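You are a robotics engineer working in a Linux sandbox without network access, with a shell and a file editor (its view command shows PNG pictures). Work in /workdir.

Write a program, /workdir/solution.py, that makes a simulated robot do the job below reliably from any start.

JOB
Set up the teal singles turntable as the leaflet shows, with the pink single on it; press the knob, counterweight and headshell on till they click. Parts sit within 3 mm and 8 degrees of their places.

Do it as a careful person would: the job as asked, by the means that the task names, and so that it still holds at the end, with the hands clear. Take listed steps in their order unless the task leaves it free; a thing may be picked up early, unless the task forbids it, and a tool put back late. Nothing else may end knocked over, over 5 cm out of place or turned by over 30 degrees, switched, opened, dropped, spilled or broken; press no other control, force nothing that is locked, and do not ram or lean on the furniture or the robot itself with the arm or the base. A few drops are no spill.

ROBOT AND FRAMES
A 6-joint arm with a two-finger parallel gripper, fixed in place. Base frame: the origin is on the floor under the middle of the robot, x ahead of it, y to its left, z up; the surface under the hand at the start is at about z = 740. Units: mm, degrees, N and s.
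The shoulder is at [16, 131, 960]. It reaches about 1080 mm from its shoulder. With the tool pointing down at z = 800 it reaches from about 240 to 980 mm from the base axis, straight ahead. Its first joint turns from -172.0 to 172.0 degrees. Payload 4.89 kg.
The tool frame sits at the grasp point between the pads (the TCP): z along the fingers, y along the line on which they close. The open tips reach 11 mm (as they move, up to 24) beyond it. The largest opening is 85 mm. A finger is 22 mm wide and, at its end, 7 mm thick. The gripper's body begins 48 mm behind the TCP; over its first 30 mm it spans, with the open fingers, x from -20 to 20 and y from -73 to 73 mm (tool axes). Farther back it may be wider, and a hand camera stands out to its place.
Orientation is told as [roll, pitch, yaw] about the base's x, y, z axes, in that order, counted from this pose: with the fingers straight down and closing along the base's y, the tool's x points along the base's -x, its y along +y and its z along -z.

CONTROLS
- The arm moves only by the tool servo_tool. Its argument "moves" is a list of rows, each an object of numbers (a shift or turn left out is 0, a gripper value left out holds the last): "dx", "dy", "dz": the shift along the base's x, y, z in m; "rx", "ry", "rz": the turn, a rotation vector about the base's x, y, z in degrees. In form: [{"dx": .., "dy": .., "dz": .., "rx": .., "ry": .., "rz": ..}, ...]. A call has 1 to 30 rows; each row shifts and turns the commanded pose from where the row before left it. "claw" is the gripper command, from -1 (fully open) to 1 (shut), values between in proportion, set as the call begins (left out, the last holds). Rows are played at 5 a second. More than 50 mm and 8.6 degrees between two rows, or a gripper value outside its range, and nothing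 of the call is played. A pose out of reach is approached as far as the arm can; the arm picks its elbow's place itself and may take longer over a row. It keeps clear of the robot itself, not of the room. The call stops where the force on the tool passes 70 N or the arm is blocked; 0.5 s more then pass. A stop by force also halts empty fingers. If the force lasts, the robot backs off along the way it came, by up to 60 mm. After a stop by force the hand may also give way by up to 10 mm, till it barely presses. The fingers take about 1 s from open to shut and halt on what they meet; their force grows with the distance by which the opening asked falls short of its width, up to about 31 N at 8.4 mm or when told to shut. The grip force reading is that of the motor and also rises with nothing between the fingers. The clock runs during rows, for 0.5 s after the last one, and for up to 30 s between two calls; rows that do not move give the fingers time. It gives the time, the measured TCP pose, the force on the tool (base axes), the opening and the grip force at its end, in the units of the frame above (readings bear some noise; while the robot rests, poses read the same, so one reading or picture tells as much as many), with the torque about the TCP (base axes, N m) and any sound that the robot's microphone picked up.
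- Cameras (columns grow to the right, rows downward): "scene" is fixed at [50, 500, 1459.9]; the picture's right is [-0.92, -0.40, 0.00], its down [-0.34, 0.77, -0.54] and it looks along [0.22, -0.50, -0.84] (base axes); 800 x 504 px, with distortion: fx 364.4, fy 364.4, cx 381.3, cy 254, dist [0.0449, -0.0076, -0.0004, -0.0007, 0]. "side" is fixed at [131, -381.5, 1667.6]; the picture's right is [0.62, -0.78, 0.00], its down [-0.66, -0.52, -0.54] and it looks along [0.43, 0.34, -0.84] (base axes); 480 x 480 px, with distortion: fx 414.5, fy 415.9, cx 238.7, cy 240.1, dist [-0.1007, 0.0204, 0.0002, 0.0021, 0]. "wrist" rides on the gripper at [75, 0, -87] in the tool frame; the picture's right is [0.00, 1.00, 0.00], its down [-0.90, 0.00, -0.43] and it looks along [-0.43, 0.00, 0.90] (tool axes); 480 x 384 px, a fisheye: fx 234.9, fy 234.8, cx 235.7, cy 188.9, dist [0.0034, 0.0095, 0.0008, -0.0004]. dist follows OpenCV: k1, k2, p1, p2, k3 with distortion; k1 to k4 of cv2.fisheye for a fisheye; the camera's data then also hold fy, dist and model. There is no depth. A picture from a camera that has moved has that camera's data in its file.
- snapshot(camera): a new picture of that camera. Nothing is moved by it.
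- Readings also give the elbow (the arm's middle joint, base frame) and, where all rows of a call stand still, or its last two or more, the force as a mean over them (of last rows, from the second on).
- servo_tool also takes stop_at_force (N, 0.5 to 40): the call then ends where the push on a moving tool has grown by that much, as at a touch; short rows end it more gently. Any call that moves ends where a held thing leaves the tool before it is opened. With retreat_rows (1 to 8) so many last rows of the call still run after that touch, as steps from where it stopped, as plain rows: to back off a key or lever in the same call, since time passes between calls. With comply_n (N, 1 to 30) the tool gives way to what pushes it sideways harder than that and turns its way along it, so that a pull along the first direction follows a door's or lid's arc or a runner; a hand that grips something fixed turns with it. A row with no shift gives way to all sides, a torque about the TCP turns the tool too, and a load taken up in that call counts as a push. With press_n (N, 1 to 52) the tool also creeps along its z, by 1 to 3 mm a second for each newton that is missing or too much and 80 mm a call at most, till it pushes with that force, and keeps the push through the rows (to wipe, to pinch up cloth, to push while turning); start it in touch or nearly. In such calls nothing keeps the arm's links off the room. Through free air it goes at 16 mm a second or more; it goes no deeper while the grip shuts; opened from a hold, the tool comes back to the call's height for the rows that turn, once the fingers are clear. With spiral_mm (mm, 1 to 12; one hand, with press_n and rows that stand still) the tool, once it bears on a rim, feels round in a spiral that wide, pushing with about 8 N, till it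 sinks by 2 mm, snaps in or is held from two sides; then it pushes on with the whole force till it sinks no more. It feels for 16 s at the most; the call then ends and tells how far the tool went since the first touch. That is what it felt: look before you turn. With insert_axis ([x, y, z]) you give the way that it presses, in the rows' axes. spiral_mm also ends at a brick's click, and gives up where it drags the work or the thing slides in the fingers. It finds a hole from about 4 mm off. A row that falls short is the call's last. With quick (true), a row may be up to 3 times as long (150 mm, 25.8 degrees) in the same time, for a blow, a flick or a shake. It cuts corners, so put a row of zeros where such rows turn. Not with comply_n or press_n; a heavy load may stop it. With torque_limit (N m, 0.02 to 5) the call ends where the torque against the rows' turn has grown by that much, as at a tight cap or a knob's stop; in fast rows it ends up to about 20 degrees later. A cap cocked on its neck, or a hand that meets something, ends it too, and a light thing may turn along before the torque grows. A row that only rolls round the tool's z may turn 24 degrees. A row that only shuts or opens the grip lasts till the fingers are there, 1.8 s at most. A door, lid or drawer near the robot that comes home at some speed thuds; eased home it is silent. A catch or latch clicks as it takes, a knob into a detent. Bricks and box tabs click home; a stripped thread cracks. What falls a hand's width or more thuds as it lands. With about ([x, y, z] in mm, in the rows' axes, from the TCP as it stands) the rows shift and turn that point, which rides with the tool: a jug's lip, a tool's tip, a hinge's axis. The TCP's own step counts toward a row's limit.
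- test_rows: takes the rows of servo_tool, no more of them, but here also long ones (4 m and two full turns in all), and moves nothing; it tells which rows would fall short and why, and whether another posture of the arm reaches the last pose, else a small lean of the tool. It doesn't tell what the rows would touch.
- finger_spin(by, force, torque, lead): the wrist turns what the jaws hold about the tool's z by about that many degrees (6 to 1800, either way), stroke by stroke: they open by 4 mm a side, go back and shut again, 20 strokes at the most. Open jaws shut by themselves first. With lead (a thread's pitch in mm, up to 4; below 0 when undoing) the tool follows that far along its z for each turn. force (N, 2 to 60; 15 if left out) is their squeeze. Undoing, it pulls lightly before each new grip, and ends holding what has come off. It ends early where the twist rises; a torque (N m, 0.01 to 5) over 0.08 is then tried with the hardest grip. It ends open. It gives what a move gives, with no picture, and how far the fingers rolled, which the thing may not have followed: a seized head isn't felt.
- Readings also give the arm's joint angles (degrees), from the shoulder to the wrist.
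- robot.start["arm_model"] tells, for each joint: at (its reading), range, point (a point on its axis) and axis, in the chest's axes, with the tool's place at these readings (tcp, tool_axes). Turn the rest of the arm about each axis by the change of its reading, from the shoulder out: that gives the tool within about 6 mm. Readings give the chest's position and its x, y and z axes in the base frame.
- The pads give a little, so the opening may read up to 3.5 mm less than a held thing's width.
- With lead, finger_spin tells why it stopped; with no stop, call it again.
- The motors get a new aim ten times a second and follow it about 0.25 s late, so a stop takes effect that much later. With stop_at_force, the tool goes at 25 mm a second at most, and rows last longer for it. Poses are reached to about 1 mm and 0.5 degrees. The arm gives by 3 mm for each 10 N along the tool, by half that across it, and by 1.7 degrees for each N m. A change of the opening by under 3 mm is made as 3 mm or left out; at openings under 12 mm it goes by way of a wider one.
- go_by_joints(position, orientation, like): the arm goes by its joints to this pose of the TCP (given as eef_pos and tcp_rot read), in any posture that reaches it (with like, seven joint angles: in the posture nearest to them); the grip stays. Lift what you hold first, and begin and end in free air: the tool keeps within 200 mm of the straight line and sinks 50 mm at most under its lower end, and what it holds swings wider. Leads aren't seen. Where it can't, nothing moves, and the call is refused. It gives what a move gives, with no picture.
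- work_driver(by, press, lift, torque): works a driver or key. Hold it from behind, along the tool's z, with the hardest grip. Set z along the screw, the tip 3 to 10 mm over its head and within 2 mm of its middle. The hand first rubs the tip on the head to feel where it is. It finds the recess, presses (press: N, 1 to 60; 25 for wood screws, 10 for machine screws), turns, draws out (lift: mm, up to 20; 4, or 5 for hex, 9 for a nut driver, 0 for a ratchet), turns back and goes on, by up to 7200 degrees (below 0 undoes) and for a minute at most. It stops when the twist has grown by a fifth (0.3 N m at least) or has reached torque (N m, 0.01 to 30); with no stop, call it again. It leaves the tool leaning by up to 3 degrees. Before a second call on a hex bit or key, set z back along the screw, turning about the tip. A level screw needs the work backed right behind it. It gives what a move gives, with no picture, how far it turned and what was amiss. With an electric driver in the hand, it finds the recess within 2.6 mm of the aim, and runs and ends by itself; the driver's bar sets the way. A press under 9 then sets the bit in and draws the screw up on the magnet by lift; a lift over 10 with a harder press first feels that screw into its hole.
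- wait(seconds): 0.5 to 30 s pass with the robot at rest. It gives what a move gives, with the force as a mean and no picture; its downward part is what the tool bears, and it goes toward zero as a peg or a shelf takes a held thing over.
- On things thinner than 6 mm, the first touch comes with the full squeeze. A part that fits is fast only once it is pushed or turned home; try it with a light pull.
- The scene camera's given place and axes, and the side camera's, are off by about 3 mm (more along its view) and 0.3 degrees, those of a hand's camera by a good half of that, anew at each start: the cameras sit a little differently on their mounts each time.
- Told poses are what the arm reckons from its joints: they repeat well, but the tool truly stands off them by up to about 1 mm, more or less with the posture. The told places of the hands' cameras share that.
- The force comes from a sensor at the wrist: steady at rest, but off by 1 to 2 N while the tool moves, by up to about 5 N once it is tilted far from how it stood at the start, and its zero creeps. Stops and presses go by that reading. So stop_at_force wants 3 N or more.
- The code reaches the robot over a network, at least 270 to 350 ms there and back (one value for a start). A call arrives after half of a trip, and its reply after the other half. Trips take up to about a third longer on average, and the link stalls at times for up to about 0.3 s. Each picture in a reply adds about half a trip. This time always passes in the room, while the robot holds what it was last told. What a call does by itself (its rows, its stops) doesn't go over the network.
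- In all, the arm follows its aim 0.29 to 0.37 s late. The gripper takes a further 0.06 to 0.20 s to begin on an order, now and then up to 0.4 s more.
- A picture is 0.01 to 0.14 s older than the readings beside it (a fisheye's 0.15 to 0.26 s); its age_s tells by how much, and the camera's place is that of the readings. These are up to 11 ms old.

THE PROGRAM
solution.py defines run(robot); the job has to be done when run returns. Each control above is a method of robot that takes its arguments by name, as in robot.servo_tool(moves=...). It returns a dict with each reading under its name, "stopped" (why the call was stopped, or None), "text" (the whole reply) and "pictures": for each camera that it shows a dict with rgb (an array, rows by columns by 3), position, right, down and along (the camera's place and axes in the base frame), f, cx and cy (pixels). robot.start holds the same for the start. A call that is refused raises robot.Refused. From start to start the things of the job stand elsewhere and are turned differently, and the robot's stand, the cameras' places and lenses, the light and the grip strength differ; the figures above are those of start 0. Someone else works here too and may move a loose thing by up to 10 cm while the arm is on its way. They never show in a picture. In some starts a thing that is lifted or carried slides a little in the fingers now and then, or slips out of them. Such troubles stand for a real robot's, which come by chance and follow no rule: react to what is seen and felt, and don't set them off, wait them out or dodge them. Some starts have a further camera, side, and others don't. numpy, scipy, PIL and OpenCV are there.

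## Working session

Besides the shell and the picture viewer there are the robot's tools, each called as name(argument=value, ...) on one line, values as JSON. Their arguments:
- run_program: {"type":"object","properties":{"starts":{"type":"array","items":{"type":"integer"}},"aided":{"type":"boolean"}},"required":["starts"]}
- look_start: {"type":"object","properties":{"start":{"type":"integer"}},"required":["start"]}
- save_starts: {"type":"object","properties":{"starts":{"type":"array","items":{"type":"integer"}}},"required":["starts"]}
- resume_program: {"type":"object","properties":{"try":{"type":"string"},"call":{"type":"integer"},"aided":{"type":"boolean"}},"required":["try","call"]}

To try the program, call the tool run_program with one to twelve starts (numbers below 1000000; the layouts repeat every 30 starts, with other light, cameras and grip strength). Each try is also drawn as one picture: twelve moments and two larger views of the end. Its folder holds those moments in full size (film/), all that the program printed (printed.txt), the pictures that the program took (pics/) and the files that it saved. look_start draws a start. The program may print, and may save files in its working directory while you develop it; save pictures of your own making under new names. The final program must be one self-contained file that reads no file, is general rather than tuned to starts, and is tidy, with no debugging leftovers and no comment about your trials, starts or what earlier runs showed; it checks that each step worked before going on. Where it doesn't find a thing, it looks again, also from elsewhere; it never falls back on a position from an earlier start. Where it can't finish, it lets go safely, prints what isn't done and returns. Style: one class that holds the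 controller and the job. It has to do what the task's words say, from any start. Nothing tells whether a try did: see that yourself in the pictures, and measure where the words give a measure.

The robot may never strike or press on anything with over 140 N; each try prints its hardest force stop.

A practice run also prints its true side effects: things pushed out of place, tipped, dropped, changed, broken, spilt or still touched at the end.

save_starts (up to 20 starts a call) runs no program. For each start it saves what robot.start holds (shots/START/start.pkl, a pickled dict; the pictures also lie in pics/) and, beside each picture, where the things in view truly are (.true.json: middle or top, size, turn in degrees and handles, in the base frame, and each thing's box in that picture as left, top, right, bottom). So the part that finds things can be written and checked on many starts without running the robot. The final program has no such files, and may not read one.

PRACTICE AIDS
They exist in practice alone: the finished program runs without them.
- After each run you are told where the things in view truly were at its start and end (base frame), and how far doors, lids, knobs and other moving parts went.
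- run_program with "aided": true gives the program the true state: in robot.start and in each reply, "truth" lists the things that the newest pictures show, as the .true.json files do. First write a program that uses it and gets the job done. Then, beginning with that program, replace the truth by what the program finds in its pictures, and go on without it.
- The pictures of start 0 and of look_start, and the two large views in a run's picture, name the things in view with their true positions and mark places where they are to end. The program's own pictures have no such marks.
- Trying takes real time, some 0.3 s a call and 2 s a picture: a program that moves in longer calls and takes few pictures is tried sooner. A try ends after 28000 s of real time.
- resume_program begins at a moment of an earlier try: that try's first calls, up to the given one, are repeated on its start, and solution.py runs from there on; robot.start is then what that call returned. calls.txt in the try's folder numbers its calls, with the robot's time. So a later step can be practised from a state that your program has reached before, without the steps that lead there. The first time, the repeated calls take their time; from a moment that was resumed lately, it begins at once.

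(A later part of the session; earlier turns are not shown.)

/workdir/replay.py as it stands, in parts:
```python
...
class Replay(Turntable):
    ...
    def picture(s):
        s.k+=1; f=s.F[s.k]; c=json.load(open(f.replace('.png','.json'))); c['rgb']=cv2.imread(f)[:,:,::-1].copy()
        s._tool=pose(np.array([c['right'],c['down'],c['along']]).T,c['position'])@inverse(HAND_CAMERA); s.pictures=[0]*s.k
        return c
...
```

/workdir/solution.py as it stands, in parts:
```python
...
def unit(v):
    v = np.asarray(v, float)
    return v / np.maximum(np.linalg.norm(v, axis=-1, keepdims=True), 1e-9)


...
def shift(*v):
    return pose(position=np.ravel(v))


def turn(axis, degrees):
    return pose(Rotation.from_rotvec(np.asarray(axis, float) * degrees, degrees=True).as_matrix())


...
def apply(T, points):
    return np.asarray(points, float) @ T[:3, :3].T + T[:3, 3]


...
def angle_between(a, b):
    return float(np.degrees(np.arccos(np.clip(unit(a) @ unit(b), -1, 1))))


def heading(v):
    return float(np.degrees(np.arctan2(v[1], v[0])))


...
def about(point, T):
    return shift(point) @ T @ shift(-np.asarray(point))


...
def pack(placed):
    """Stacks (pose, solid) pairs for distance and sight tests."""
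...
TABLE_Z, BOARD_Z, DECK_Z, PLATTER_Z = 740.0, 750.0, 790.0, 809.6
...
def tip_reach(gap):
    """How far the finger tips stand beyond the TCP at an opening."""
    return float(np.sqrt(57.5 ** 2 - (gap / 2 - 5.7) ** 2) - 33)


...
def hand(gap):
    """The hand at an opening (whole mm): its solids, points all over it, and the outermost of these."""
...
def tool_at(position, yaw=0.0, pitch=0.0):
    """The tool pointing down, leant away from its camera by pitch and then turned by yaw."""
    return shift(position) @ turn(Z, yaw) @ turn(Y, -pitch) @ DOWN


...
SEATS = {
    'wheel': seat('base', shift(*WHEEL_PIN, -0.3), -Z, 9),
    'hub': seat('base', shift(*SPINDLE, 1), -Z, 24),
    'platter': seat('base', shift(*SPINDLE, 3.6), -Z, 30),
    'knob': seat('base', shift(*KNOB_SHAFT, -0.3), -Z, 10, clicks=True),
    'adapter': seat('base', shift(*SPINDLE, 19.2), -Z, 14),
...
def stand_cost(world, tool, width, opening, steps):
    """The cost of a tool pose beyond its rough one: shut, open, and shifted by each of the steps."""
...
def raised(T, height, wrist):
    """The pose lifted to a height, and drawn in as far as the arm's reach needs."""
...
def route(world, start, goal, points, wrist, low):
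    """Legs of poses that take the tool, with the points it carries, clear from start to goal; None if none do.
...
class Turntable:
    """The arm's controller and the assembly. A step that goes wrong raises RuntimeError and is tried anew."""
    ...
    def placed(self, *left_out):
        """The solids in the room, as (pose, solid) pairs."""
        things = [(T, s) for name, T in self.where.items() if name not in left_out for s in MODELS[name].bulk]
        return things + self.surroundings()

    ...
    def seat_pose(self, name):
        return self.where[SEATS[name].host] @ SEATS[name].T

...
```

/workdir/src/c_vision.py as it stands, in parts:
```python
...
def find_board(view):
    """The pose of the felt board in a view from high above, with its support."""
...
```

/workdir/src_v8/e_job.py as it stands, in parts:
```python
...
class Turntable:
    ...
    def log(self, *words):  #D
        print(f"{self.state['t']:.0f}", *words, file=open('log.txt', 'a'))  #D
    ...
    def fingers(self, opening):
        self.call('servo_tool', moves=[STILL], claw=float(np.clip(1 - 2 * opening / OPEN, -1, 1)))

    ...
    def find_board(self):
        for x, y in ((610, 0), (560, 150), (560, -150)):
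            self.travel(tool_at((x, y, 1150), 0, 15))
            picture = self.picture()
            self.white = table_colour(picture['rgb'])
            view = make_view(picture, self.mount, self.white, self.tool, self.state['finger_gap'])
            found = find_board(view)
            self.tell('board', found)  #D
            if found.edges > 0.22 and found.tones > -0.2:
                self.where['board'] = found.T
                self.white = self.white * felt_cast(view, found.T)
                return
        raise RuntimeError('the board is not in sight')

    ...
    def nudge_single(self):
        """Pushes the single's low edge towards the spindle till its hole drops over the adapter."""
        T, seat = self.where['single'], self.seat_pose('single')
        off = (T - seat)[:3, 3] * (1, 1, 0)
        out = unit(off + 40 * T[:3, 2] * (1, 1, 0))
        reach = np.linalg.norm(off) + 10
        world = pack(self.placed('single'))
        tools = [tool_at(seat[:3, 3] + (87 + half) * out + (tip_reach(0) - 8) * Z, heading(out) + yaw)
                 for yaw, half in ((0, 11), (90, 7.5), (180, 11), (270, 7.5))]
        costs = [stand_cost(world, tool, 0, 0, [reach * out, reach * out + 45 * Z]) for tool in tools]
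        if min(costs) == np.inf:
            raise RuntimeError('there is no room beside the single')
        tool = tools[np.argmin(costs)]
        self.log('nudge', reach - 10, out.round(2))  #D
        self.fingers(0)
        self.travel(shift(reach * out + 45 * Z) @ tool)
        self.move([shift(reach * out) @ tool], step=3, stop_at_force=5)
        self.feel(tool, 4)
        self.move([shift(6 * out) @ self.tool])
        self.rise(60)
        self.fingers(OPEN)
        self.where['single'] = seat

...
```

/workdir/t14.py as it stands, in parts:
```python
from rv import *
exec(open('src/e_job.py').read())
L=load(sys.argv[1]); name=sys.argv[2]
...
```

View /workdir/v/s.png

```bash
cd /workdir && python - <<'E'
from PIL import Image
import glob
fs=sorted(glob.glob('runs/049_start478/pics/*_wrist.png'))
print([f.split('/')[-1][:3] for f in fs if 280<int(f.split('/')[-1][:3])<380])
sel=[f for f in fs if 318<int(f.split('/')[-1][:3])<324]
im=Image.new('RGB',(480*3,384))
sel=[f for f in fs if int(f.split('/')[-1][:3])<324][-3:]
for i,f in enumerate(sel): im.paste(Image.open(f),(480*i,0))
im.save('v/s.png')
E
cat runs/049_start478/pics/323_wrist.json | head -c 900; ls *.py; cat > nudge_chk.py <<'E'
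import numpy as np
from solution import *
import solution as S
board = shift(851, 43, 760)
base = shift(886, 43, DECK_Z) @ turn(Z, 84 + 90)
print(DECK_Z, BOARD_Z, {k: (v.host, v.T[:3,3]) for k, v in SEATS.items()})
E
python nudge_chk.py; sed -n 955,965p solution.py; grep -n "def hand" -A28 solution.py; grep -n "def tip_reach" -A5 solution.py
```

```text
['283', '285', '287', '290', '292', '294', '297', '305', '313', '315', '317', '319', '321', '323', '327', '337', '348', '350', '352', '354', '356', '358', '363']
{"position": [659.6, -244.0, 864.3], "right": [-0.793, 0.6092, 0.0027], "down": [0.4272, 0.553, 0.7153], "along": [0.4342, 0.5685, -0.6988], "f": 234.9, "cx": 235.7, "cy": 188.9, "fy": 234.8, "dist": [0.0034, 0.0095, 0.0008, -0.0004], "model": "fisheye", "age_s": 0.179}around.py
build.py
camlib.py
chk.py
collect.py
crop.py
data.py
dev.py
ends.py
final_026.py
final_035.py
final_043.py
final_049.py
full.py
lg.py
lib0.py
meas.py
mont.py
replay.py
rv.py
seq.py
solution.py
spill.py
t1.py
t10.py
t11.py
t12.py
t13.py
t14.py
t15.py
t16.py
t17.py
t18.py
t19.py
t2.py
t20.py
t21.py
t22.py
t23.py
t24.py
t25.py
t26.py
t27.py
t28.py
t29.py
t3.py
t30.py
t31.py
t32.py
t33.py
t34.py
t35.py
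t36.py
t37.py
t38.py
t39.py
t4.py
t5.py
t6.py
t7.py
t8.py
t9.py
tab.py
up.py
x1.py
x2.py
x3.py
x4.py
x5.py
x6.py
x7.py
790.0 750.0 {'wheel': ('base', array([-40. ,  55. ,  -0.3])), 'hub': ('base', array([-40.,   0.,   1.])), 'platter': ('base', array([-40. ,   0. ,   3.6])), 'knob': ('base', array([ 58. , -86. ,  -0.3])), 'adapter': ('base', array([-40. ,   0. ,  19.2])), 'tonearm': ('base', array([95., 50., 11.])), 'headshell': ('tonearm', array([   0. , -115.6,   31.5])), 'weight': ('tonearm', array([ 0. , 29. , 31.5])), 'single': ('base', array([-40. ,   0. ,  19.6]))}
    'headshell': [site(15.8, [shift(0, -21, -2) @ turn(Z, yaw) @ DOWN for yaw in (90, -90)],
                       np.vstack([stretch(24, X), stretch(12, Z)])),
                  site(42.7, [shift(0, -14.3, 1) @ turn(Z, yaw) @ DOWN for yaw in (0, 180)],
                       np.vstack([stretch(5, X), stretch(5, Z)]), 1.5),
                  site(15.6, [shift(0, -21, -3.9) @ ALONG_Y], np.vstack([stretch(15, X), stretch(24, Z)]), 2)],
}
PLATTER_WIDTH, PLATTER_OPENING = 55, 78
SINGLE_WIDTH, SINGLE_OPENING = 72, 79
PINCH, PINCH_OPENING, OVER_CONE = 9.5, 18, 10.4


308:def hand(gap):
309-    """The hand at an opening (whole mm): its solids, points all over it, and the outermost of these."""
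310-    solids = finger_solids(gap)
311-    points = [s.rim for s in solids[:2] + solids[6:8]]
312-    points += [solid_skin(s, 5 if i % 6 == 0 else 9)[:, :3] for i, s in enumerate(solids)]
313-    points += [s.rim[::-3] for s in solids + PALM] + [solid_skin(s, 20)[:, :3] for s in PALM]
314-    points = np.vstack(points)
315-    _, keep = np.unique(np.round(points / np.where(points[:, 2:] > -10, 2.5, 9)), axis=0, return_index=True)
316-    ways = np.array([(x, y, z) for x in (-3, -1, 1, 3) for y in (-3, -1, 1, 3) for z in (0.2, 2, 30)])
317-    return SimpleNamespace(solids=solids + PALM[:2], points=points[keep],
318-                           corners=points[np.unique((points @ ways.T).argmax(0))])
319-
320-
321-SHOULDER = np.array([60.0, 0, 960])
322-UPPER_ARM, FOREARM, SIDESTEP, WRIST, TOOL = 425.0, 392.0, 134.0, 100.0, 242.0
323-JOINT_RANGE = np.array([[-168, 168], [-93, 110], [3, 162], [-62, 269], [-140, 140], [-171, 171]])
324-
325-
326-def arm_pose(joints):
327-    """The tool's pose at six joint angles, and the centres of the wrist's housings."""
328-    q1, q2, q3, q4, q5, q6 = np.radians(joints)
329-    out, left = np.array([np.cos(q1), np.sin(q1), 0]), np.array([-np.sin(q1), np.cos(q1), 0])
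330-    elbow = SHOULDER + UPPER_ARM * (np.sin(q2) * out + np.cos(q2) * Z)
331-    wrist = elbow + FOREARM * (np.sin(q2 + q3) * out + np.cos(q2 + q3) * Z)
332-    link = np.cos(q2 + q3 - q4) * out - np.sin(q2 + q3 - q4) * Z
333-    z = np.cos(q5) * left + np.sin(q5) * np.cross(left, link)
334-    x = -np.cos(q6) * link - np.sin(q6) * np.cross(z, link)
335-    knuckle = wrist + SIDESTEP * left + WRIST * link
336-    housings = np.array([wrist, wrist + SIDESTEP / 2 * left, wrist + SIDESTEP * left, knuckle, knuckle - 20 * z])
--
1888:    def handle_single(self):
1889-        """The single is nudged where it hangs on the adapter, pinched on its stand, and else taken by hole and edge."""
1890-        seat = self.seat_pose('single')
1891-        if np.linalg.norm(self.where['single'][:3, 3] - apply(seat, OVER_CONE * Z)) < 30:
1892-            return self.nudge_single()
1893-        if self.carry_single(seat, OVER_CONE):
1894-            return
1895-        self.pick('single', self.choose_grip('single'))
1896-        goal = self.present()
1897-        if goal is None:
1898-            return self.put_down()
1899-        self.settle(shift(8 * Z) @ goal @ inverse(self.held.T))
1900-        self.feel(goal @ inverse(self.held.T), 4)
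1901-        self.let_go()
1902-        self.where['single'] = self.seat_pose('single')
1903-
1904-    # ------------------------------------------------------------ the steps
1905-
1906-    def inspect(self, name):
1907-        """Looks at a part that has clicked home, and at what the push may have shifted."""
1908-        shown = name if SEATS[name].host == 'base' else SEATS[name].host
1909-        views = self.look_around(shown, apply(self.where[shown], MODELS[shown].middle), (-65, 0, 65), 175)
1910-        self.confirm_base(views)
1911-        self.note(shown, self.refit(shown, views, (1, 1, 1), (1, 1, 1)).T)
1912-        if not self.sits(shown):
1913-            raise RuntimeError(f'the {shown} is out of its place')
1914-
1915-    def install(self, name):
1916-        """Works on a part until it is seen in its place and, if it is one that clicks, was heard to."""
282:def tip_reach(gap):
283-    """How far the finger tips stand beyond the TCP at an opening."""
284-    return float(np.sqrt(57.5 ** 2 - (gap / 2 - 5.7) ** 2) - 33)
285-
286-
287-def finger_solids(gap):
```

View /workdir/v/s.png

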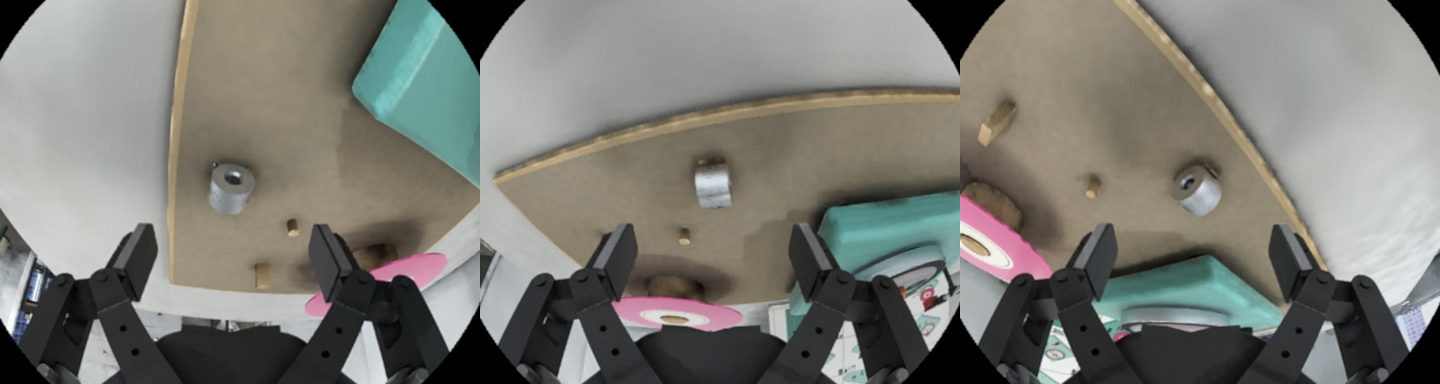

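```bash
cd /workdir && python - <<'E'
from PIL import Image
import glob
fs=sorted(glob.glob('runs/049_start478/pics/*_wrist.png'), key=lambda f:int(f.split('/')[-1].split('_')[0]))
snaps=[int(l.split()[0]) for l in open('runs/049_start478/calls.txt') if 'snapshot' in l]
print(len(fs),len(snaps))
m=dict(zip(snaps[::-1],fs[::-1]))
im=Image.new('RGB',(480*3,384))
for i,c in enumerate((342,344,346)): im.paste(Image.open(m[c]),(480*i,0)); print(m[c])
im.save('v/s.png')
E
cat > nudge_chk.py <<'E'
import numpy as np
from solution import *
class R: start={}
t=Turntable(R)
t.where['board']=shift(851,43,750); t.where['base']=shift(886,43,790)@turn(Z,84)
for n in SEATS: t.where[n]=t.seat_pose(n)
seat=t.seat_pose('single'); world=pack(t.placed('single'))
for h in range(-180,180,15):
    out=np.array([np.cos(np.radians(h)),np.sin(np.radians(h)),0]); reach=11
    row=[]
    for pitch in (0,15,30):
        cs=[]
        for yaw,half in ((0, 11), (90, 7.5), (180, 11), (270, 7.5)):
            tool=tool_at(seat[:3,3]+(87+half)*out+(tip_reach(0)-8)*Z, heading(out)+yaw)
            tip=apply(tool,(0,0,tip_reach(0)))
            rad=unit(tip*(1,1,0))
            tool=about(tip, turn(np.cross(rad,Z),pitch))@tool
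            cs.append(stand_cost(world,tool,0,0,[reach*out,reach*out+45*Z]))
        row.append(min(cs))
    print(h,np.round(row,2))
E
python nudge_chk.py; grep -n "^def turn" -A6 solution.py; grep -n "^def about" -A6 solution.py
```

```text
185 184
runs/049_start478/pics/384_wrist.png
runs/049_start478/pics/386_wrist.png
runs/049_start478/pics/389_wrist.png
-180 [0. 0. 0.]
-165 [0. 0. 0.]
-150 [0. 0. 0.]
-135 [0. 0. 0.]
-120 [0. 0. 0.]
-105 [0. 0. 0.]
-90 [0. 0. 0.]
-75 [0. 0. 0.]
-60 [0. 0. 0.]
-45 [0.04 0.   0.01]
-30 [ inf 0.   0.03]
-15 [ inf 0.   0.06]
0 [ inf 0.   0.08]
15 [ inf 0.   0.06]
30 [ inf 0.   0.02]
45 [0.05 0.07 0.39]
60 [0. 0. 0.]
75 [0.01 0.   0.08]
90 [0. 0. 0.]
105 [0. 0. 0.]
120 [0. 0. 0.]
135 [0. 0. 0.]
150 [0. 0. 0.]
165 [0. 0. 0.]
36:def turn(axis, degrees):
37-    return pose(Rotation.from_rotvec(np.asarray(axis, float) * degrees, degrees=True).as_matrix())
38-
39-
40-def inverse(T):
41-    return pose(T[:3, :3].T, -T[:3, :3].T @ T[:3, 3])
42-
76:def about(point, T):
77-    return shift(point) @ T @ shift(-np.asarray(point))
78-
79-
80-def blend(A, B, t):
81-    R = turn(rotation_vector(B[:3, :3] @ A[:3, :3].T), t)[:3, :3] @ A[:3, :3]
82-    return pose(R, A[:3, 3] + t * (B[:3, 3] - A[:3, 3]))
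```

View /workdir/v/s.png

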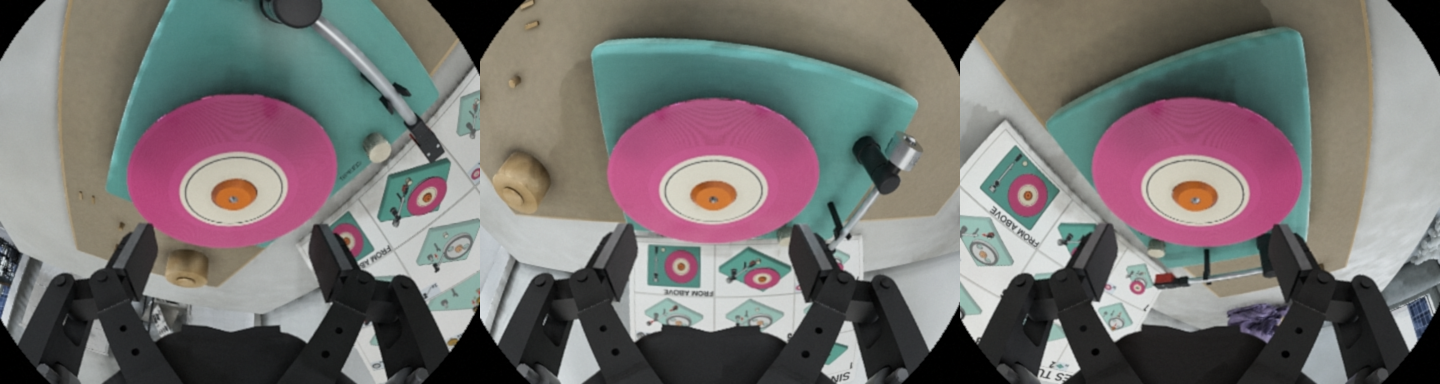

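```bash
cd /workdir && python - <<'E'
p='src/e_job.py'
s=open(p).read()
old=s[s.index("        tools = [tool_at(seat[:3, 3] + (87 + half) * out"):s.index("        tool = tools[np.argmin(costs)]\n        self.fingers(0)")]
print(old)
new='''        tips = [(seat[:3, 3] + (87 + half) * out - 8 * Z, heading(out) + yaw)
                for yaw, half in ((0, 11), (90, 7.5), (180, 11), (270, 7.5))]
        for lean in (0, 15, 25):  # leaning, the hand reaches farther
            tools = [about(tip, turn(unit(np.cross(tip, Z)), lean)) @ tool_at(tip + tip_reach(0) * Z, yaw) for tip, yaw in tips]
            costs = [stand_cost(world, tool, 0, 0, [reach * out, reach * out + 45 * Z]) for tool in tools]
            if min(costs) < np.inf:
                break
        else:
            raise RuntimeError('there is no room beside the single')
'''
open(p,'w').write(s.replace(old,new))
E
python build.py final && cp solution.py final_050.py && diff final_049.py solution.py; awk '{ if (length>m) m=length } END {print m, NR}' solution.py
cat > nudge_chk.py <<'E'
import numpy as np
from solution import *
class R: start={}
class Done(Exception): pass
for bx,by,x,y,a in ((851,43,886,43,84),(810,-100,830,-69,174),(660,-50,640,-50,-90)):
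    t=Turntable(R)
    t.where['board']=shift(bx,by,750); t.where['base']=shift(x,y,790)@turn(Z,a)
    for n in SEATS: t.where[n]=t.seat_pose(n)
    seat=t.seat_pose('single'); row=[]
    t.fingers=lambda o:None
    def travel(goal):
        pts=hand(0).points; w=pack(t.placed())
        legs=route(w,tool_at((750,0,1000),0,20),goal,pts,1,False)
        back=route(w,raised(shift(-50*Z)@goal,goal[2,3]+10,1),tool_at((750,0,1000),0,20),hand(85).points,1,False)
        raise Done(f'{angle_between(goal[:3,2],-Z):.0f}'+('' if legs else '!')+('' if back else '?'))
    t.travel=travel
    for h in range(-180,180,15):
        o=np.array([np.cos(np.radians(h)),np.sin(np.radians(h)),0])
        t.where['single']=shift(0.5*o+6*Z)@about(seat[:3,3],turn(np.cross(Z,o),4.5))@seat
        try: t.nudge_single()
        except Done as d: row.append(str(d))
        except RuntimeError as e: row.append('X')
    print(x,y,a,' '.join(row))
E
python nudge_chk.py
```

```text
1981 lines
131 1981
886 43 84 0 0 0 0 0 0 0 0 0 0 X X X X X 0 0 0 0 0 0 0 0 0
830 -69 174 0 0 0 0 0 0 0 0 0 0 0 X X X 0 0 0 0 0 0 0 0 0 0
640 -50 -90 0 0 0 0 0 0 0 0 0 0 0 0 0 0 0 0 0 0 0 0 0 0 0 0
Traceback (most recent call last):
  File "<stdin>", line 3, in <module>
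ValueError: substring not found
```

```bash
cd /workdir && grep -n "def nudge_single" -A24 src/e_job.py
```

```text
633:    def nudge_single(self):
634-        """Pushes the single's low edge towards the spindle till its hole drops over the adapter."""
635-        T, seat = self.where['single'], self.seat_pose('single')
636-        off = (T - seat)[:3, 3] * (1, 1, 0)
637-        out = unit(off + 40 * T[:3, 2] * (1, 1, 0))
638-        reach = np.linalg.norm(off) + 10
639-        world = pack(self.placed('single'))
640-        tools = [tool_at(seat[:3, 3] + (87 + half) * out + (tip_reach(0) - 8) * Z, heading(out) + yaw)
641-                 for yaw, half in ((0, 11), (90, 7.5), (180, 11), (270, 7.5))]
642-        costs = [stand_cost(world, tool, 0, 0, [reach * out, reach * out + 45 * Z]) for tool in tools]
643-        if min(costs) == np.inf:
644-            raise RuntimeError('there is no room beside the single')
645-        tool = tools[np.argmin(costs)]
646-        self.log('nudge', reach - 10, out.round(2))  #D
647-        self.fingers(0)
648-        self.travel(shift(reach * out + 45 * Z) @ tool)
649-        self.move([shift(reach * out) @ tool], step=3, stop_at_force=5)
650-        self.feel(tool, 4)
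651-        self.move([shift(6 * out) @ self.tool])
652-        self.rise(60)
653-        self.fingers(OPEN)
654-        self.where['single'] = seat
655-
656-    def carry_single(self, goal, above):
657-        """Takes the single by its edge and lets it go so far above a goal; returns False if it can't be taken so."""
```

```bash
cd /workdir && python - <<'E'
p='src/e_job.py'
s=open(p).read()
old=s[s.index("        tools = [tool_at(seat[:3, 3] + (87 + half) * out"):s.index("        tool = tools[np.argmin(costs)]\n        self.log('nudge'")]
new='''        tips = [(seat[:3, 3] + (87 + half) * out - 8 * Z, heading(out) + yaw)
                for yaw, half in ((0, 11), (90, 7.5), (180, 11), (270, 7.5))]
        for lean in (0, 15, 25):  # leaning, the hand reaches farther
            tools = [about(tip, turn(unit(np.cross(tip, Z)), lean)) @ tool_at(tip + tip_reach(0) * Z, yaw) for tip, yaw in tips]
            costs = [stand_cost(world, tool, 0, 0, [reach * out, reach * out + 45 * Z]) for tool in tools]
            if min(costs) < np.inf:
                break
        else:
            raise RuntimeError('there is no room beside the single')
'''
open(p,'w').write(s.replace(old,new))
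E
python build.py final && cp solution.py final_050.py && diff final_049.py solution.py; awk '{ if (length>m) m=length } END {print m, NR}' solution.py; python nudge_chk.py
```

```text
1985 lines
1847,1850c1847,1854
<         tools = [tool_at(seat[:3, 3] + (87 + half) * out + (tip_reach(0) - 8) * Z, heading(out) + yaw)
<                  for yaw, half in ((0, 11), (90, 7.5), (180, 11), (270, 7.5))]
<         costs = [stand_cost(world, tool, 0, 0, [reach * out, reach * out + 45 * Z]) for tool in tools]
<         if min(costs) == np.inf:
---
>         tips = [(seat[:3, 3] + (87 + half) * out - 8 * Z, heading(out) + yaw)
>                 for yaw, half in ((0, 11), (90, 7.5), (180, 11), (270, 7.5))]
>         for lean in (0, 15, 25):  # leaning, the hand reaches farther
>             tools = [about(tip, turn(unit(np.cross(tip, Z)), lean)) @ tool_at(tip + tip_reach(0) * Z, yaw) for tip, yaw in tips]
>             costs = [stand_cost(world, tool, 0, 0, [reach * out, reach * out + 45 * Z]) for tool in tools]
>             if min(costs) < np.inf:
>                 break
>         else:
131 1985
886 43 84 0 0 0 0 0 0 0 0 0 0 15 15 15 15 15 0 0 0 0 0 0 0 0 0
830 -69 174 0 0 0 0 0 0 0 0 0 0 0 15 15 15 0 0 0 0 0 0 0 0 0 0
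640 -50 -90 0 0 0 0 0 0 0 0 0 0 0 0 0 0 0 0 0 0 0 0 0 0 0 0
```

run_program(starts=[478,508,602,605])

```text
start 478: the program ran to its end; ended at 816 s after 328 calls; force stops 0; side effects: none; picture: runs/050_start478/film.png
truly, at the start (base frame, mm): singles turntable middle [886.0, 43.0, 794.0], turned 84.0 degrees; spindle hub middle [809.0, 473.0, 768.0], turned 93.0 degrees; drive wheel middle [717.0, 358.0, 755.0], turned 173.0 degrees; small platter middle [913.0, 328.0, 758.0], turned -82.0 degrees; centre adapter middle [687.0, 89.0, 756.0], turned 33.0 degrees; pink vinyl single middle [910.0, -257.0, 796.0], turned -90.0 degrees; short tonearm middle [610.0, -378.0, 752.0], turned -69.0 degrees; red headshell middle [718.0, -259.0, 758.0], turned -10.0 degrees; tonearm counterweight middle [721.0, -161.0, 763.0], turned 0.0 degrees; cream speed knob middle [742.0, -392.0, 748.0], turned 159.0 degrees
truly, at the end (base frame, mm): singles turntable middle [886.0, 43.0, 794.0], turned 84.0 degrees; spindle hub middle [881.0, 4.0, 796.0], turned 57.0 degrees; drive wheel middle [827.0, 9.0, 795.0], turned 142.0 degrees; small platter middle [881.0, 4.0, 802.0], turned -96.0 degrees; centre adapter middle [881.0, 3.0, 816.0], turned 25.0 degrees; pink vinyl single middle [881.0, 3.0, 811.0], turned -70.0 degrees; short tonearm middle [888.0, 138.0, 822.0], turned 83.0 degrees; red headshell middle [975.0, 128.0, 829.0], turned 83.0 degrees; tonearm counterweight middle [817.0, 146.0, 833.0], turned 82.0 degrees; cream speed knob middle [977.0, 92.0, 798.0], turned -102.0 degrees; beige felt board middle [851.0, 43.0, 770.0], turned -90.0 degrees; turntable leaflet middle [1164.0, 71.0, 873.0], turned -91.0 degrees

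start 508: the program ran to its end; ended at 818 s after 329 calls; force stops 0; side effects: none; picture: runs/050_start508/film.png
truly, at the start (base frame, mm): singles turntable middle [886.0, 43.0, 794.0], turned 84.0 degrees; spindle hub middle [809.0, 472.0, 768.0], turned 93.0 degrees; drive wheel middle [717.0, 358.0, 755.0], turned 173.0 degrees; small platter middle [913.0, 328.0, 758.0], turned -82.0 degrees; centre adapter middle [687.0, 88.0, 756.0], turned 33.0 degrees; pink vinyl single middle [910.0, -257.0, 796.0], turned -90.0 degrees; short tonearm middle [609.0, -378.0, 752.0], turned -69.0 degrees; red headshell middle [718.0, -260.0, 758.0], turned -10.0 degrees; tonearm counterweight middle [721.0, -161.0, 763.0], turned 0.0 degrees; cream speed knob middle [742.0, -392.0, 748.0], turned 159.0 degrees
truly, at the end (base frame, mm): singles turntable middle [886.0, 43.0, 794.0], turned 84.0 degrees; spindle hub middle [882.0, 3.0, 796.0], turned 57.0 degrees; drive wheel middle [827.0, 9.0, 795.0], turned 137.0 degrees; small platter middle [882.0, 3.0, 802.0], turned -96.0 degrees; centre adapter middle [882.0, 3.0, 816.0], turned 28.0 degrees; pink vinyl single middle [881.0, 3.0, 811.0], turned -70.0 degrees; short tonearm middle [888.0, 138.0, 822.0], turned 84.0 degrees; red headshell middle [976.0, 130.0, 829.0], turned 84.0 degrees; tonearm counterweight middle [817.0, 145.0, 833.0], turned -96.0 degrees; cream speed knob middle [977.0, 92.0, 798.0], turned -98.0 degrees; beige felt board middle [851.0, 43.0, 770.0], turned -90.0 degrees; turntable leaflet middle [1164.0, 70.0, 873.0], turned -91.0 degrees

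start 602: the program ran to its end; ended at 780 s after 334 calls; force stops 0; side effects: none; picture: runs/050_start602/film.png
truly, at the start (base frame, mm): singles turntable middle [840.0, 50.0, 794.0], turned -90.0 degrees; spindle hub middle [775.0, 405.0, 782.0], turned -90.0 degrees; drive wheel middle [719.0, 322.0, 755.0], turned -175.0 degrees; small platter middle [920.0, 335.0, 758.0], turned -82.0 degrees; centre adapter middle [747.0, 246.0, 756.0], turned -112.0 degrees; pink vinyl single middle [922.0, -250.0, 796.0], turned -90.0 degrees; short tonearm middle [730.0, -393.0, 759.0], turned 15.0 degrees; red headshell middle [730.0, -254.0, 758.0], turned -10.0 degrees; tonearm counterweight middle [732.0, -155.0, 763.0], turned 0.0 degrees; cream speed knob middle [677.0, -185.0, 748.0], turned 140.0 degrees
truly, at the end (base frame, mm): singles turntable middle [840.0, 50.0, 794.0], turned -90.0 degrees; spindle hub middle [840.0, 90.0, 796.0], turned -123.0 degrees; drive wheel middle [895.0, 90.0, 795.0], turned 175.0 degrees; small platter middle [841.0, 90.0, 802.0], turned -90.0 degrees; centre adapter middle [840.0, 90.0, 816.0], turned -97.0 degrees; pink vinyl single middle [839.0, 90.0, 811.0], turned -100.0 degrees; short tonearm middle [848.0, -45.0, 822.0], turned -90.0 degrees; red headshell middle [759.0, -44.0, 829.0], turned -90.0 degrees; tonearm counterweight middle [919.0, -45.0, 833.0], turned 90.0 degrees; cream speed knob middle [754.0, -8.0, 798.0], turned 137.0 degrees; beige felt board middle [860.0, 50.0, 770.0], turned -90.0 degrees; turntable leaflet middle [1161.0, 49.0, 873.0], turned -89.0 degrees

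start 605: the program ran to its end; ended at 123 s after 81 calls; force stops 0; side effects: none; picture: runs/050_start605/film.png
truly, at the start (base frame, mm): singles turntable middle [742.0, 24.0, 794.0], turned -98.0 degrees; spindle hub middle [622.0, 495.0, 763.0], turned 4.0 degrees; drive wheel middle [544.0, 414.0, 755.0], turned -34.0 degrees; small platter middle [770.0, 335.0, 758.0], turned -82.0 degrees; centre adapter middle [529.0, 66.0, 753.0], turned -43.0 degrees; pink vinyl single middle [772.0, -250.0, 796.0], turned -90.0 degrees; short tonearm middle [652.0, -300.0, 762.0], turned 156.0 degrees; red headshell middle [580.0, -254.0, 758.0], turned -10.0 degrees; tonearm counterweight middle [582.0, -155.0, 763.0], turned 0.0 degrees; cream speed knob middle [515.0, -184.0, 748.0], turned -120.0 degrees; beige felt board middle [710.0, 50.0, 770.0], turned -90.0 degrees
truly, at the end (base frame, mm): singles turntable middle [742.0, 24.0, 794.0], turned -98.0 degrees; spindle hub middle [622.0, 495.0, 763.0], turned 4.0 degrees; drive wheel middle [544.0, 414.0, 755.0], turned -34.0 degrees; small platter middle [770.0, 335.0, 758.0], turned -82.0 degrees; centre adapter middle [529.0, 66.0, 753.0], turned -43.0 degrees; pink vinyl single middle [772.0, -250.0, 796.0], turned -90.0 degrees; short tonearm middle [652.0, -300.0, 762.0], turned 156.0 degrees; red headshell middle [580.0, -254.0, 758.0], turned -10.0 degrees; tonearm counterweight middle [582.0, -155.0, 763.0], turned 0.0 degrees; cream speed knob middle [515.0, -184.0, 748.0], turned -120.0 degrees
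Not done: wheel, hub, platter, knob, adapter, tonearm, headshell, weight, single (the board is not in sight).
```

```bash
cd /workdir && ls runs/050_start605/pics | grep png | head -8 && grep -n "^def find_board" -A28 solution.py; grep -n "^def table_colour" -A14 solution.py;  grep -n "^def exposed" -A14 solution.py; grep -n "^def felt_cast" -A14 solution.py; python - <<'E'
from PIL import Image
import glob
fs=sorted(glob.glob('runs/050_start605/pics/*_wrist.png'))
im=Image.new('RGB',(480*3,384))
for i,f in enumerate(fs[1:4]): im.paste(Image.open(f),(480*i,0)); print(f)
im.save('v/s.png')
E
cat replay.py | head -50
```

```text
000_scene.png
000_side.png
000_wrist.png
002_wrist.png
004_wrist.png
007_wrist.png
013_wrist.png
015_wrist.png
842:def find_board(view):
843-    """The pose of the felt board in a view from high above, with its support."""
844-    view = scene_for('board', view, {})
845-    felt = view.odds[0].clip(0) - (likelihood(view, 'table') > 6) * view.clear
846-    cell, best = 5, (-np.inf, None)
847-    grid = np.stack(np.meshgrid(np.arange(-90, 91), np.arange(-160, 161), [0]), -1)[:, :, 0] * cell
848-    for yaw in range(-20, 21, 4):
849-        frame = shift(760, 0, BOARD_Z) @ turn(Z, yaw)
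850-        uv, shown = to_pixels(view, apply(frame, grid))
851-        merit = cv2.blur(sample(felt, uv) * shown, (340 // cell + 1, 840 // cell + 1), borderType=cv2.BORDER_CONSTANT)
852-        best = max(best, (merit.max(), frame @ shift(grid.reshape(-1, 3)[merit.argmax()])), key=lambda b: b[0])
853-    return judged(MODELS['board'], fit(MODELS['board'], best[1], [view], WIDE, (best[1], LEVEL)), [view])
854-
855-
856-def calibrate(things, mount):
857-    """The hand camera's mount that best suits several level things, each (shape, pose, views), and their poses."""
858-    poses, n = [T for _, T, _ in things], 6 * len(things)
859-    firmness = np.diag([0.3] * 3 + [3] * 3)
860-    for reach in (5, 4, 3, 2, 2, 1.5, 1.5):
861-        H, g = np.eye(n + 6) * 0.01, np.zeros(n + 6)
862-        H[n:, n:] += firmness
863-        g[n:] = -firmness @ np.r_[mount[:3, 3], rotation_vector(mount[:3, :3])]
864-        for k, (shape, start, views) in enumerate(things):
865-            pivot, own = apply(poses[k], shape.middle), np.arange(6 * k, 6 * k + 6)
866-            H[np.ix_(own, own)] += np.diag([0, 0, 10, 1e4, 1e4, 0])
867-            g[own[2]] += 10 * (start[2, 3] - poses[k][2, 3])
868-            for view in views:
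869-                view.T = view.told @ mount
870-                J, offset, weight = edge_equations(shape, poses[k], view, reach, pivot)
395:def table_colour(rgb):
396-    """The colour of the bright, plain surface that fills most of a picture taken from high above."""
397-    pixels = cv2.resize(rgb[10:220, 30:450], None, fx=0.25, fy=0.25, interpolation=cv2.INTER_AREA).reshape(-1, 3) + 1.0
398-    pixels = pixels[(pixels.max(1) < 252) & (pixels.max(1) < 1.3 * pixels.min(1))]
399-    return np.median(pixels[pixels.sum(1) >= np.percentile(pixels.sum(1), 60)], 0).astype(np.float32)
400-
401-
402-def felt_cast(view, board):
403-    """The factor on each colour by which the felt in a view differs from its known tone."""
404-    shape = MODELS['board']
405-    uv, shown = to_pixels(view, apply(board, shape.skin[shape.skin[:, 5] > 0.5, :3]))
406-    miss = sample(view.colour, uv[shown]) - TONES['felt'][0]
407-    miss = np.median(miss[(np.abs(miss) < (0.4, 0.07, 0.07)).all(1)], 0) * (0, 1.1, 1.1)
408-    return np.exp(np.linalg.solve(TO_TONE, miss)).astype(np.float32)
409-
411:def exposed(rgb, white):
412-    """The table's colour at this picture's exposure, judged by whatever table, felt or deck it shows."""
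413-    colour = np.log(cv2.resize(rgb[10:300, 100:380], (56, 58), interpolation=cv2.INTER_AREA) / white + 0.05) @ TO_TONE.T
414-    levels = [np.zeros(1)]
415-    for name, lit in (('table', 0.05), ('felt', -0.33), ('teal', -0.23)):
416-        mean, spread = TONES[name]
417-        like = (np.abs(colour[..., 1:] - mean[1:]) < 2 * np.array(spread[1:])).all(-1)
418-        levels.append(colour[like & (colour[..., 0] > np.percentile(colour[..., 0], 90) - 0.7), 0] - lit)
419-    return white * np.float32(np.exp(np.median(np.concatenate(levels))))
420-
421-
422-def make_view(picture, mount, white, tool, gap):
423-    """Prepares a picture of the hand camera; mount is the correction to its told place."""
424-    rgb = picture['rgb'].astype(np.float32)
425-    rgb /= exposed(rgb, white)
402:def felt_cast(view, board):
403-    """The factor on each colour by which the felt in a view differs from its known tone."""
404-    shape = MODELS['board']
405-    uv, shown = to_pixels(view, apply(board, shape.skin[shape.skin[:, 5] > 0.5, :3]))
406-    miss = sample(view.colour, uv[shown]) - TONES['felt'][0]
407-    miss = np.median(miss[(np.abs(miss) < (0.4, 0.07, 0.07)).all(1)], 0) * (0, 1.1, 1.1)
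408-    return np.exp(np.linalg.solve(TO_TONE, miss)).astype(np.float32)
409-
410-
411-def exposed(rgb, white):
412-    """The table's colour at this picture's exposure, judged by whatever table, felt or deck it shows."""
413-    colour = np.log(cv2.resize(rgb[10:300, 100:380], (56, 58), interpolation=cv2.INTER_AREA) / white + 0.05) @ TO_TONE.T
414-    levels = [np.zeros(1)]
415-    for name, lit in (('table', 0.05), ('felt', -0.33), ('teal', -0.23)):
416-        mean, spread = TONES[name]
runs/050_start605/pics/002_wrist.png
runs/050_start605/pics/004_wrist.png
runs/050_start605/pics/007_wrist.png
import glob,json,sys,time,pickle
src=''.join(open(f).read() for f in sorted(glob.glob('/workdir/'+globals().get('SRC','src')+'/[a-e]_*.py')))
exec(compile(src,'built','exec')); cv2.setNumThreads(1)
np.set_printoptions(linewidth=200,suppress=True,precision=2)
class Replay(Turntable):
    def __init__(s,d):
        Turntable.__init__(s,SimpleNamespace(start={'t':0,'finger_gap':85}))
        s.F=sorted(glob.glob(d+'/pics/*wrist.png'),key=lambda f:int(f.split('/')[-1].split('_')[0])); s.k=0; s._tool=np.eye(4); s.quiet=False
    tool=property(lambda s:s._tool); wrist=1
    def log(s,*w):
        if not s.quiet: print(*w)
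    def travel(s,g): pass
    def picture(s):
        s.k+=1; f=s.F[s.k]; c=json.load(open(f.replace('.png','.json'))); c['rgb']=cv2.imread(f)[:,:,::-1].copy()
        s._tool=pose(np.array([c['right'],c['down'],c['along']]).T,c['position'])@inverse(HAND_CAMERA); s.pictures=[0]*s.k
        return c
    def views(s,ks):
        out=[]
        for k in ks: s.k=k-1; out.append(s.look())
        return out
```

View /workdir/v/s.png

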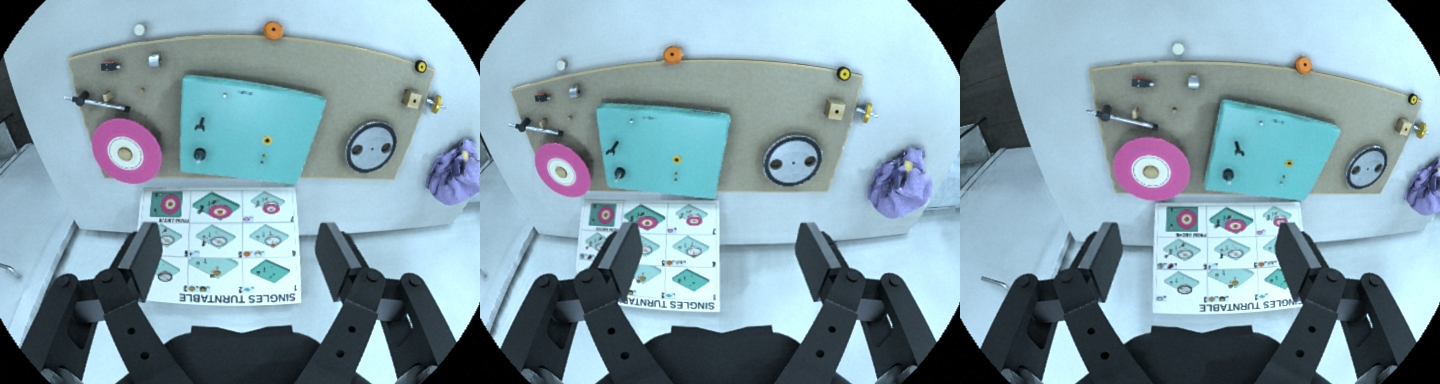

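```bash
cd /workdir && cat > wb.py <<'E'
import glob,numpy as np,cv2
def tc(rgb,lim):
    p=cv2.resize(rgb[10:220,30:450],None,fx=.25,fy=.25,interpolation=cv2.INTER_AREA).reshape(-1,3)+1.0
    k=(p.max(1)<252)&(p.max(1)<lim*p.min(1)); p=p[k]
    return np.median(p[p.sum(1)>=np.percentile(p.sum(1),60)],0),k.mean()
rows=[]
for d in sorted(glob.glob('runs/0[2-5]*')):
    fs=sorted(glob.glob(d+'/pics/00[1-4]_wrist.png'))
    if not fs: continue
    rgb=cv2.imread(fs[0])[:,:,::-1].copy()
    a,ka=tc(rgb,1.3); b,kb=tc(rgb,1.6)
    rows.append((b.max()/b.min(),d,a,b,ka,kb,np.abs(np.log(a/b)-np.log(a/b).mean()).max(),np.log(a/b).mean()))
rows.sort(key=lambda r:-r[0]); print(len(rows))
for r in rows[:8]: print(r[1],round(r[0],2),r[2],r[3],np.round(r[4:],3))
print(); rows.sort(key=lambda r:-r[6]-abs(r[7])/5)
for r in rows[:8]: print(r[1],round(r[0],2),r[2],r[3],np.round(r[4:],3))
E
python wb.py; grep -n "1.3 \* pixels" src/*.py
```

```text
162
runs/050_start605 1.31 [153.5 172.  171. ] [168. 201. 220.] [ 0.402  0.757  0.086 -0.166]
runs/049_start506 1.22 [202. 188. 165.] [198. 184. 162.] [0.581 0.836 0.002 0.02 ]
runs/036_start151001 1.16 [227. 213. 195.] [222. 210. 191.] [0.56  0.942 0.005 0.019]
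runs/039_start151001 1.16 [227. 213. 195.] [222. 210. 191.] [0.56  0.942 0.005 0.019]
runs/021_start201 1.16 [204. 226. 236.] [204. 225. 236.] [0.671 0.724 0.003 0.001]
runs/020_start118 1.14 [228. 219. 201.] [226. 216. 198.] [0.641 0.966 0.004 0.013]
runs/030_start231 1.14 [165. 184. 188.] [163. 181. 186.] [0.806 0.873 0.003 0.013]
runs/031_start231 1.14 [165. 184. 188.] [163. 181. 186.] [0.806 0.873 0.003 0.013]

runs/050_start605 1.31 [153.5 172.  171. ] [168. 201. 220.] [ 0.402  0.757  0.086 -0.166]
runs/037_start129009 1.07 [237. 231. 222.] [217.5 233.  218. ] [0.192 0.514 0.054 0.032]
runs/036_start129009 1.06 [236. 231. 221.] [220. 231. 217.] [0.191 0.516 0.041 0.029]
runs/031_start6 1.1 [205. 193. 183.] [192. 181. 175.] [0.593 0.96  0.013 0.058]
runs/042_start371 1.06 [207. 204. 194.] [186. 184. 175.] [0.494 0.954 0.003 0.104]
runs/044_start456 1.07 [200. 201. 189.] [186. 187. 174.] [0.599 0.964 0.007 0.076]
runs/034_start248 1.06 [195. 191. 182.] [184. 183. 174.] [0.535 0.95  0.009 0.049]
runs/030_start233 1.05 [186. 182. 176.] [175. 173. 166.] [0.576 0.957 0.006 0.057]
src/c_vision.py:31:    pixels = pixels[(pixels.max(1) < 252) & (pixels.max(1) < 1.3 * pixels.min(1))]
```

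```bash
cd /workdir && python - <<'E'
p='src/c_vision.py'; s=open(p).read()
s=s.replace('def table_colour(rgb):\n    """The colour of the bright, plain surface that fills most of a picture taken from high above."""',
 'def table_colour(rgb, cast):\n    """The colour of the bright, plain surface that fills most of a picture from high above, tinted by at most a ratio."""')
s=s.replace('pixels.max(1) < 1.3 * pixels.min(1)','pixels.max(1) < cast * pixels.min(1)')
open(p,'w').write(s)
p='src/e_job.py'; s=open(p).read()
a=s.index("            self.white = table_colour(picture['rgb'])"); b=s.index("        raise RuntimeError('the board is not in sight')")
body=s[a:b].replace("table_colour(picture['rgb'])","table_colour(picture['rgb'], cast)")
s=s[:a]+"            for cast in (1.3, 1.6):\n"+''.join('    '+l for l in body.splitlines(True))+s[b:]
open(p,'w').write(s)
E
python build.py final && cp solution.py final_051.py && diff final_050.py solution.py; awk '{ if (length>m) m=length } END {print m, NR}' solution.py
cat > fb.py <<'E'
exec(open('replay.py').read())
for d in ('runs/050_start605','runs/049_start506'):
    r=Replay(d); r.find_board(); print(d,r.k,r.white,r.where['board'][:3,3])
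E
python fb.py
```

```text
1986 lines
395,396c395,396
< def table_colour(rgb):
<     """The colour of the bright, plain surface that fills most of a picture taken from high above."""
---
> def table_colour(rgb, cast):
>     """The colour of the bright, plain surface that fills most of a picture from high above, tinted by at most a ratio."""
398c398
<     pixels = pixels[(pixels.max(1) < 252) & (pixels.max(1) < 1.3 * pixels.min(1))]
---
>     pixels = pixels[(pixels.max(1) < 252) & (pixels.max(1) < cast * pixels.min(1))]
1455,1461c1455,1462
<             self.white = table_colour(picture['rgb'])
<             view = make_view(picture, self.mount, self.white, self.tool, self.state['finger_gap'])
<             found = find_board(view)
<             if found.edges > 0.22 and found.tones > -0.2:
<                 self.where['board'] = found.T
<                 self.white = self.white * felt_cast(view, found.T)
<                 return
---
>             for cast in (1.3, 1.6):
>                 self.white = table_colour(picture['rgb'], cast)
>                 view = make_view(picture, self.mount, self.white, self.tool, self.state['finger_gap'])
>                 found = find_board(view)
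>                 if found.edges > 0.22 and found.tones > -0.2:
>                     self.where['board'] = found.T
>                     self.white = self.white * felt_cast(view, found.T)
>                     return
131 1986
  board p1 at [367.5 -69.7 770. ] tilt 0 s-0.1 t-0.56 e0.21 0.3/0.38 
  board p1 at [708.1  48.8 770. ] tilt 0 s0.4 t0.10 e0.39 1.0/0.47 
runs/050_start605 1 [165.97 201.06 222.62] [708.05  48.79 750.  ]
  board p1 at [759.6 -52.9 770. ] tilt 0 s0.5 t0.11 e0.41 1.0/0.49 
runs/049_start506 1 [205.98 188.91 161.04] [759.6  -52.93 750.  ]
```

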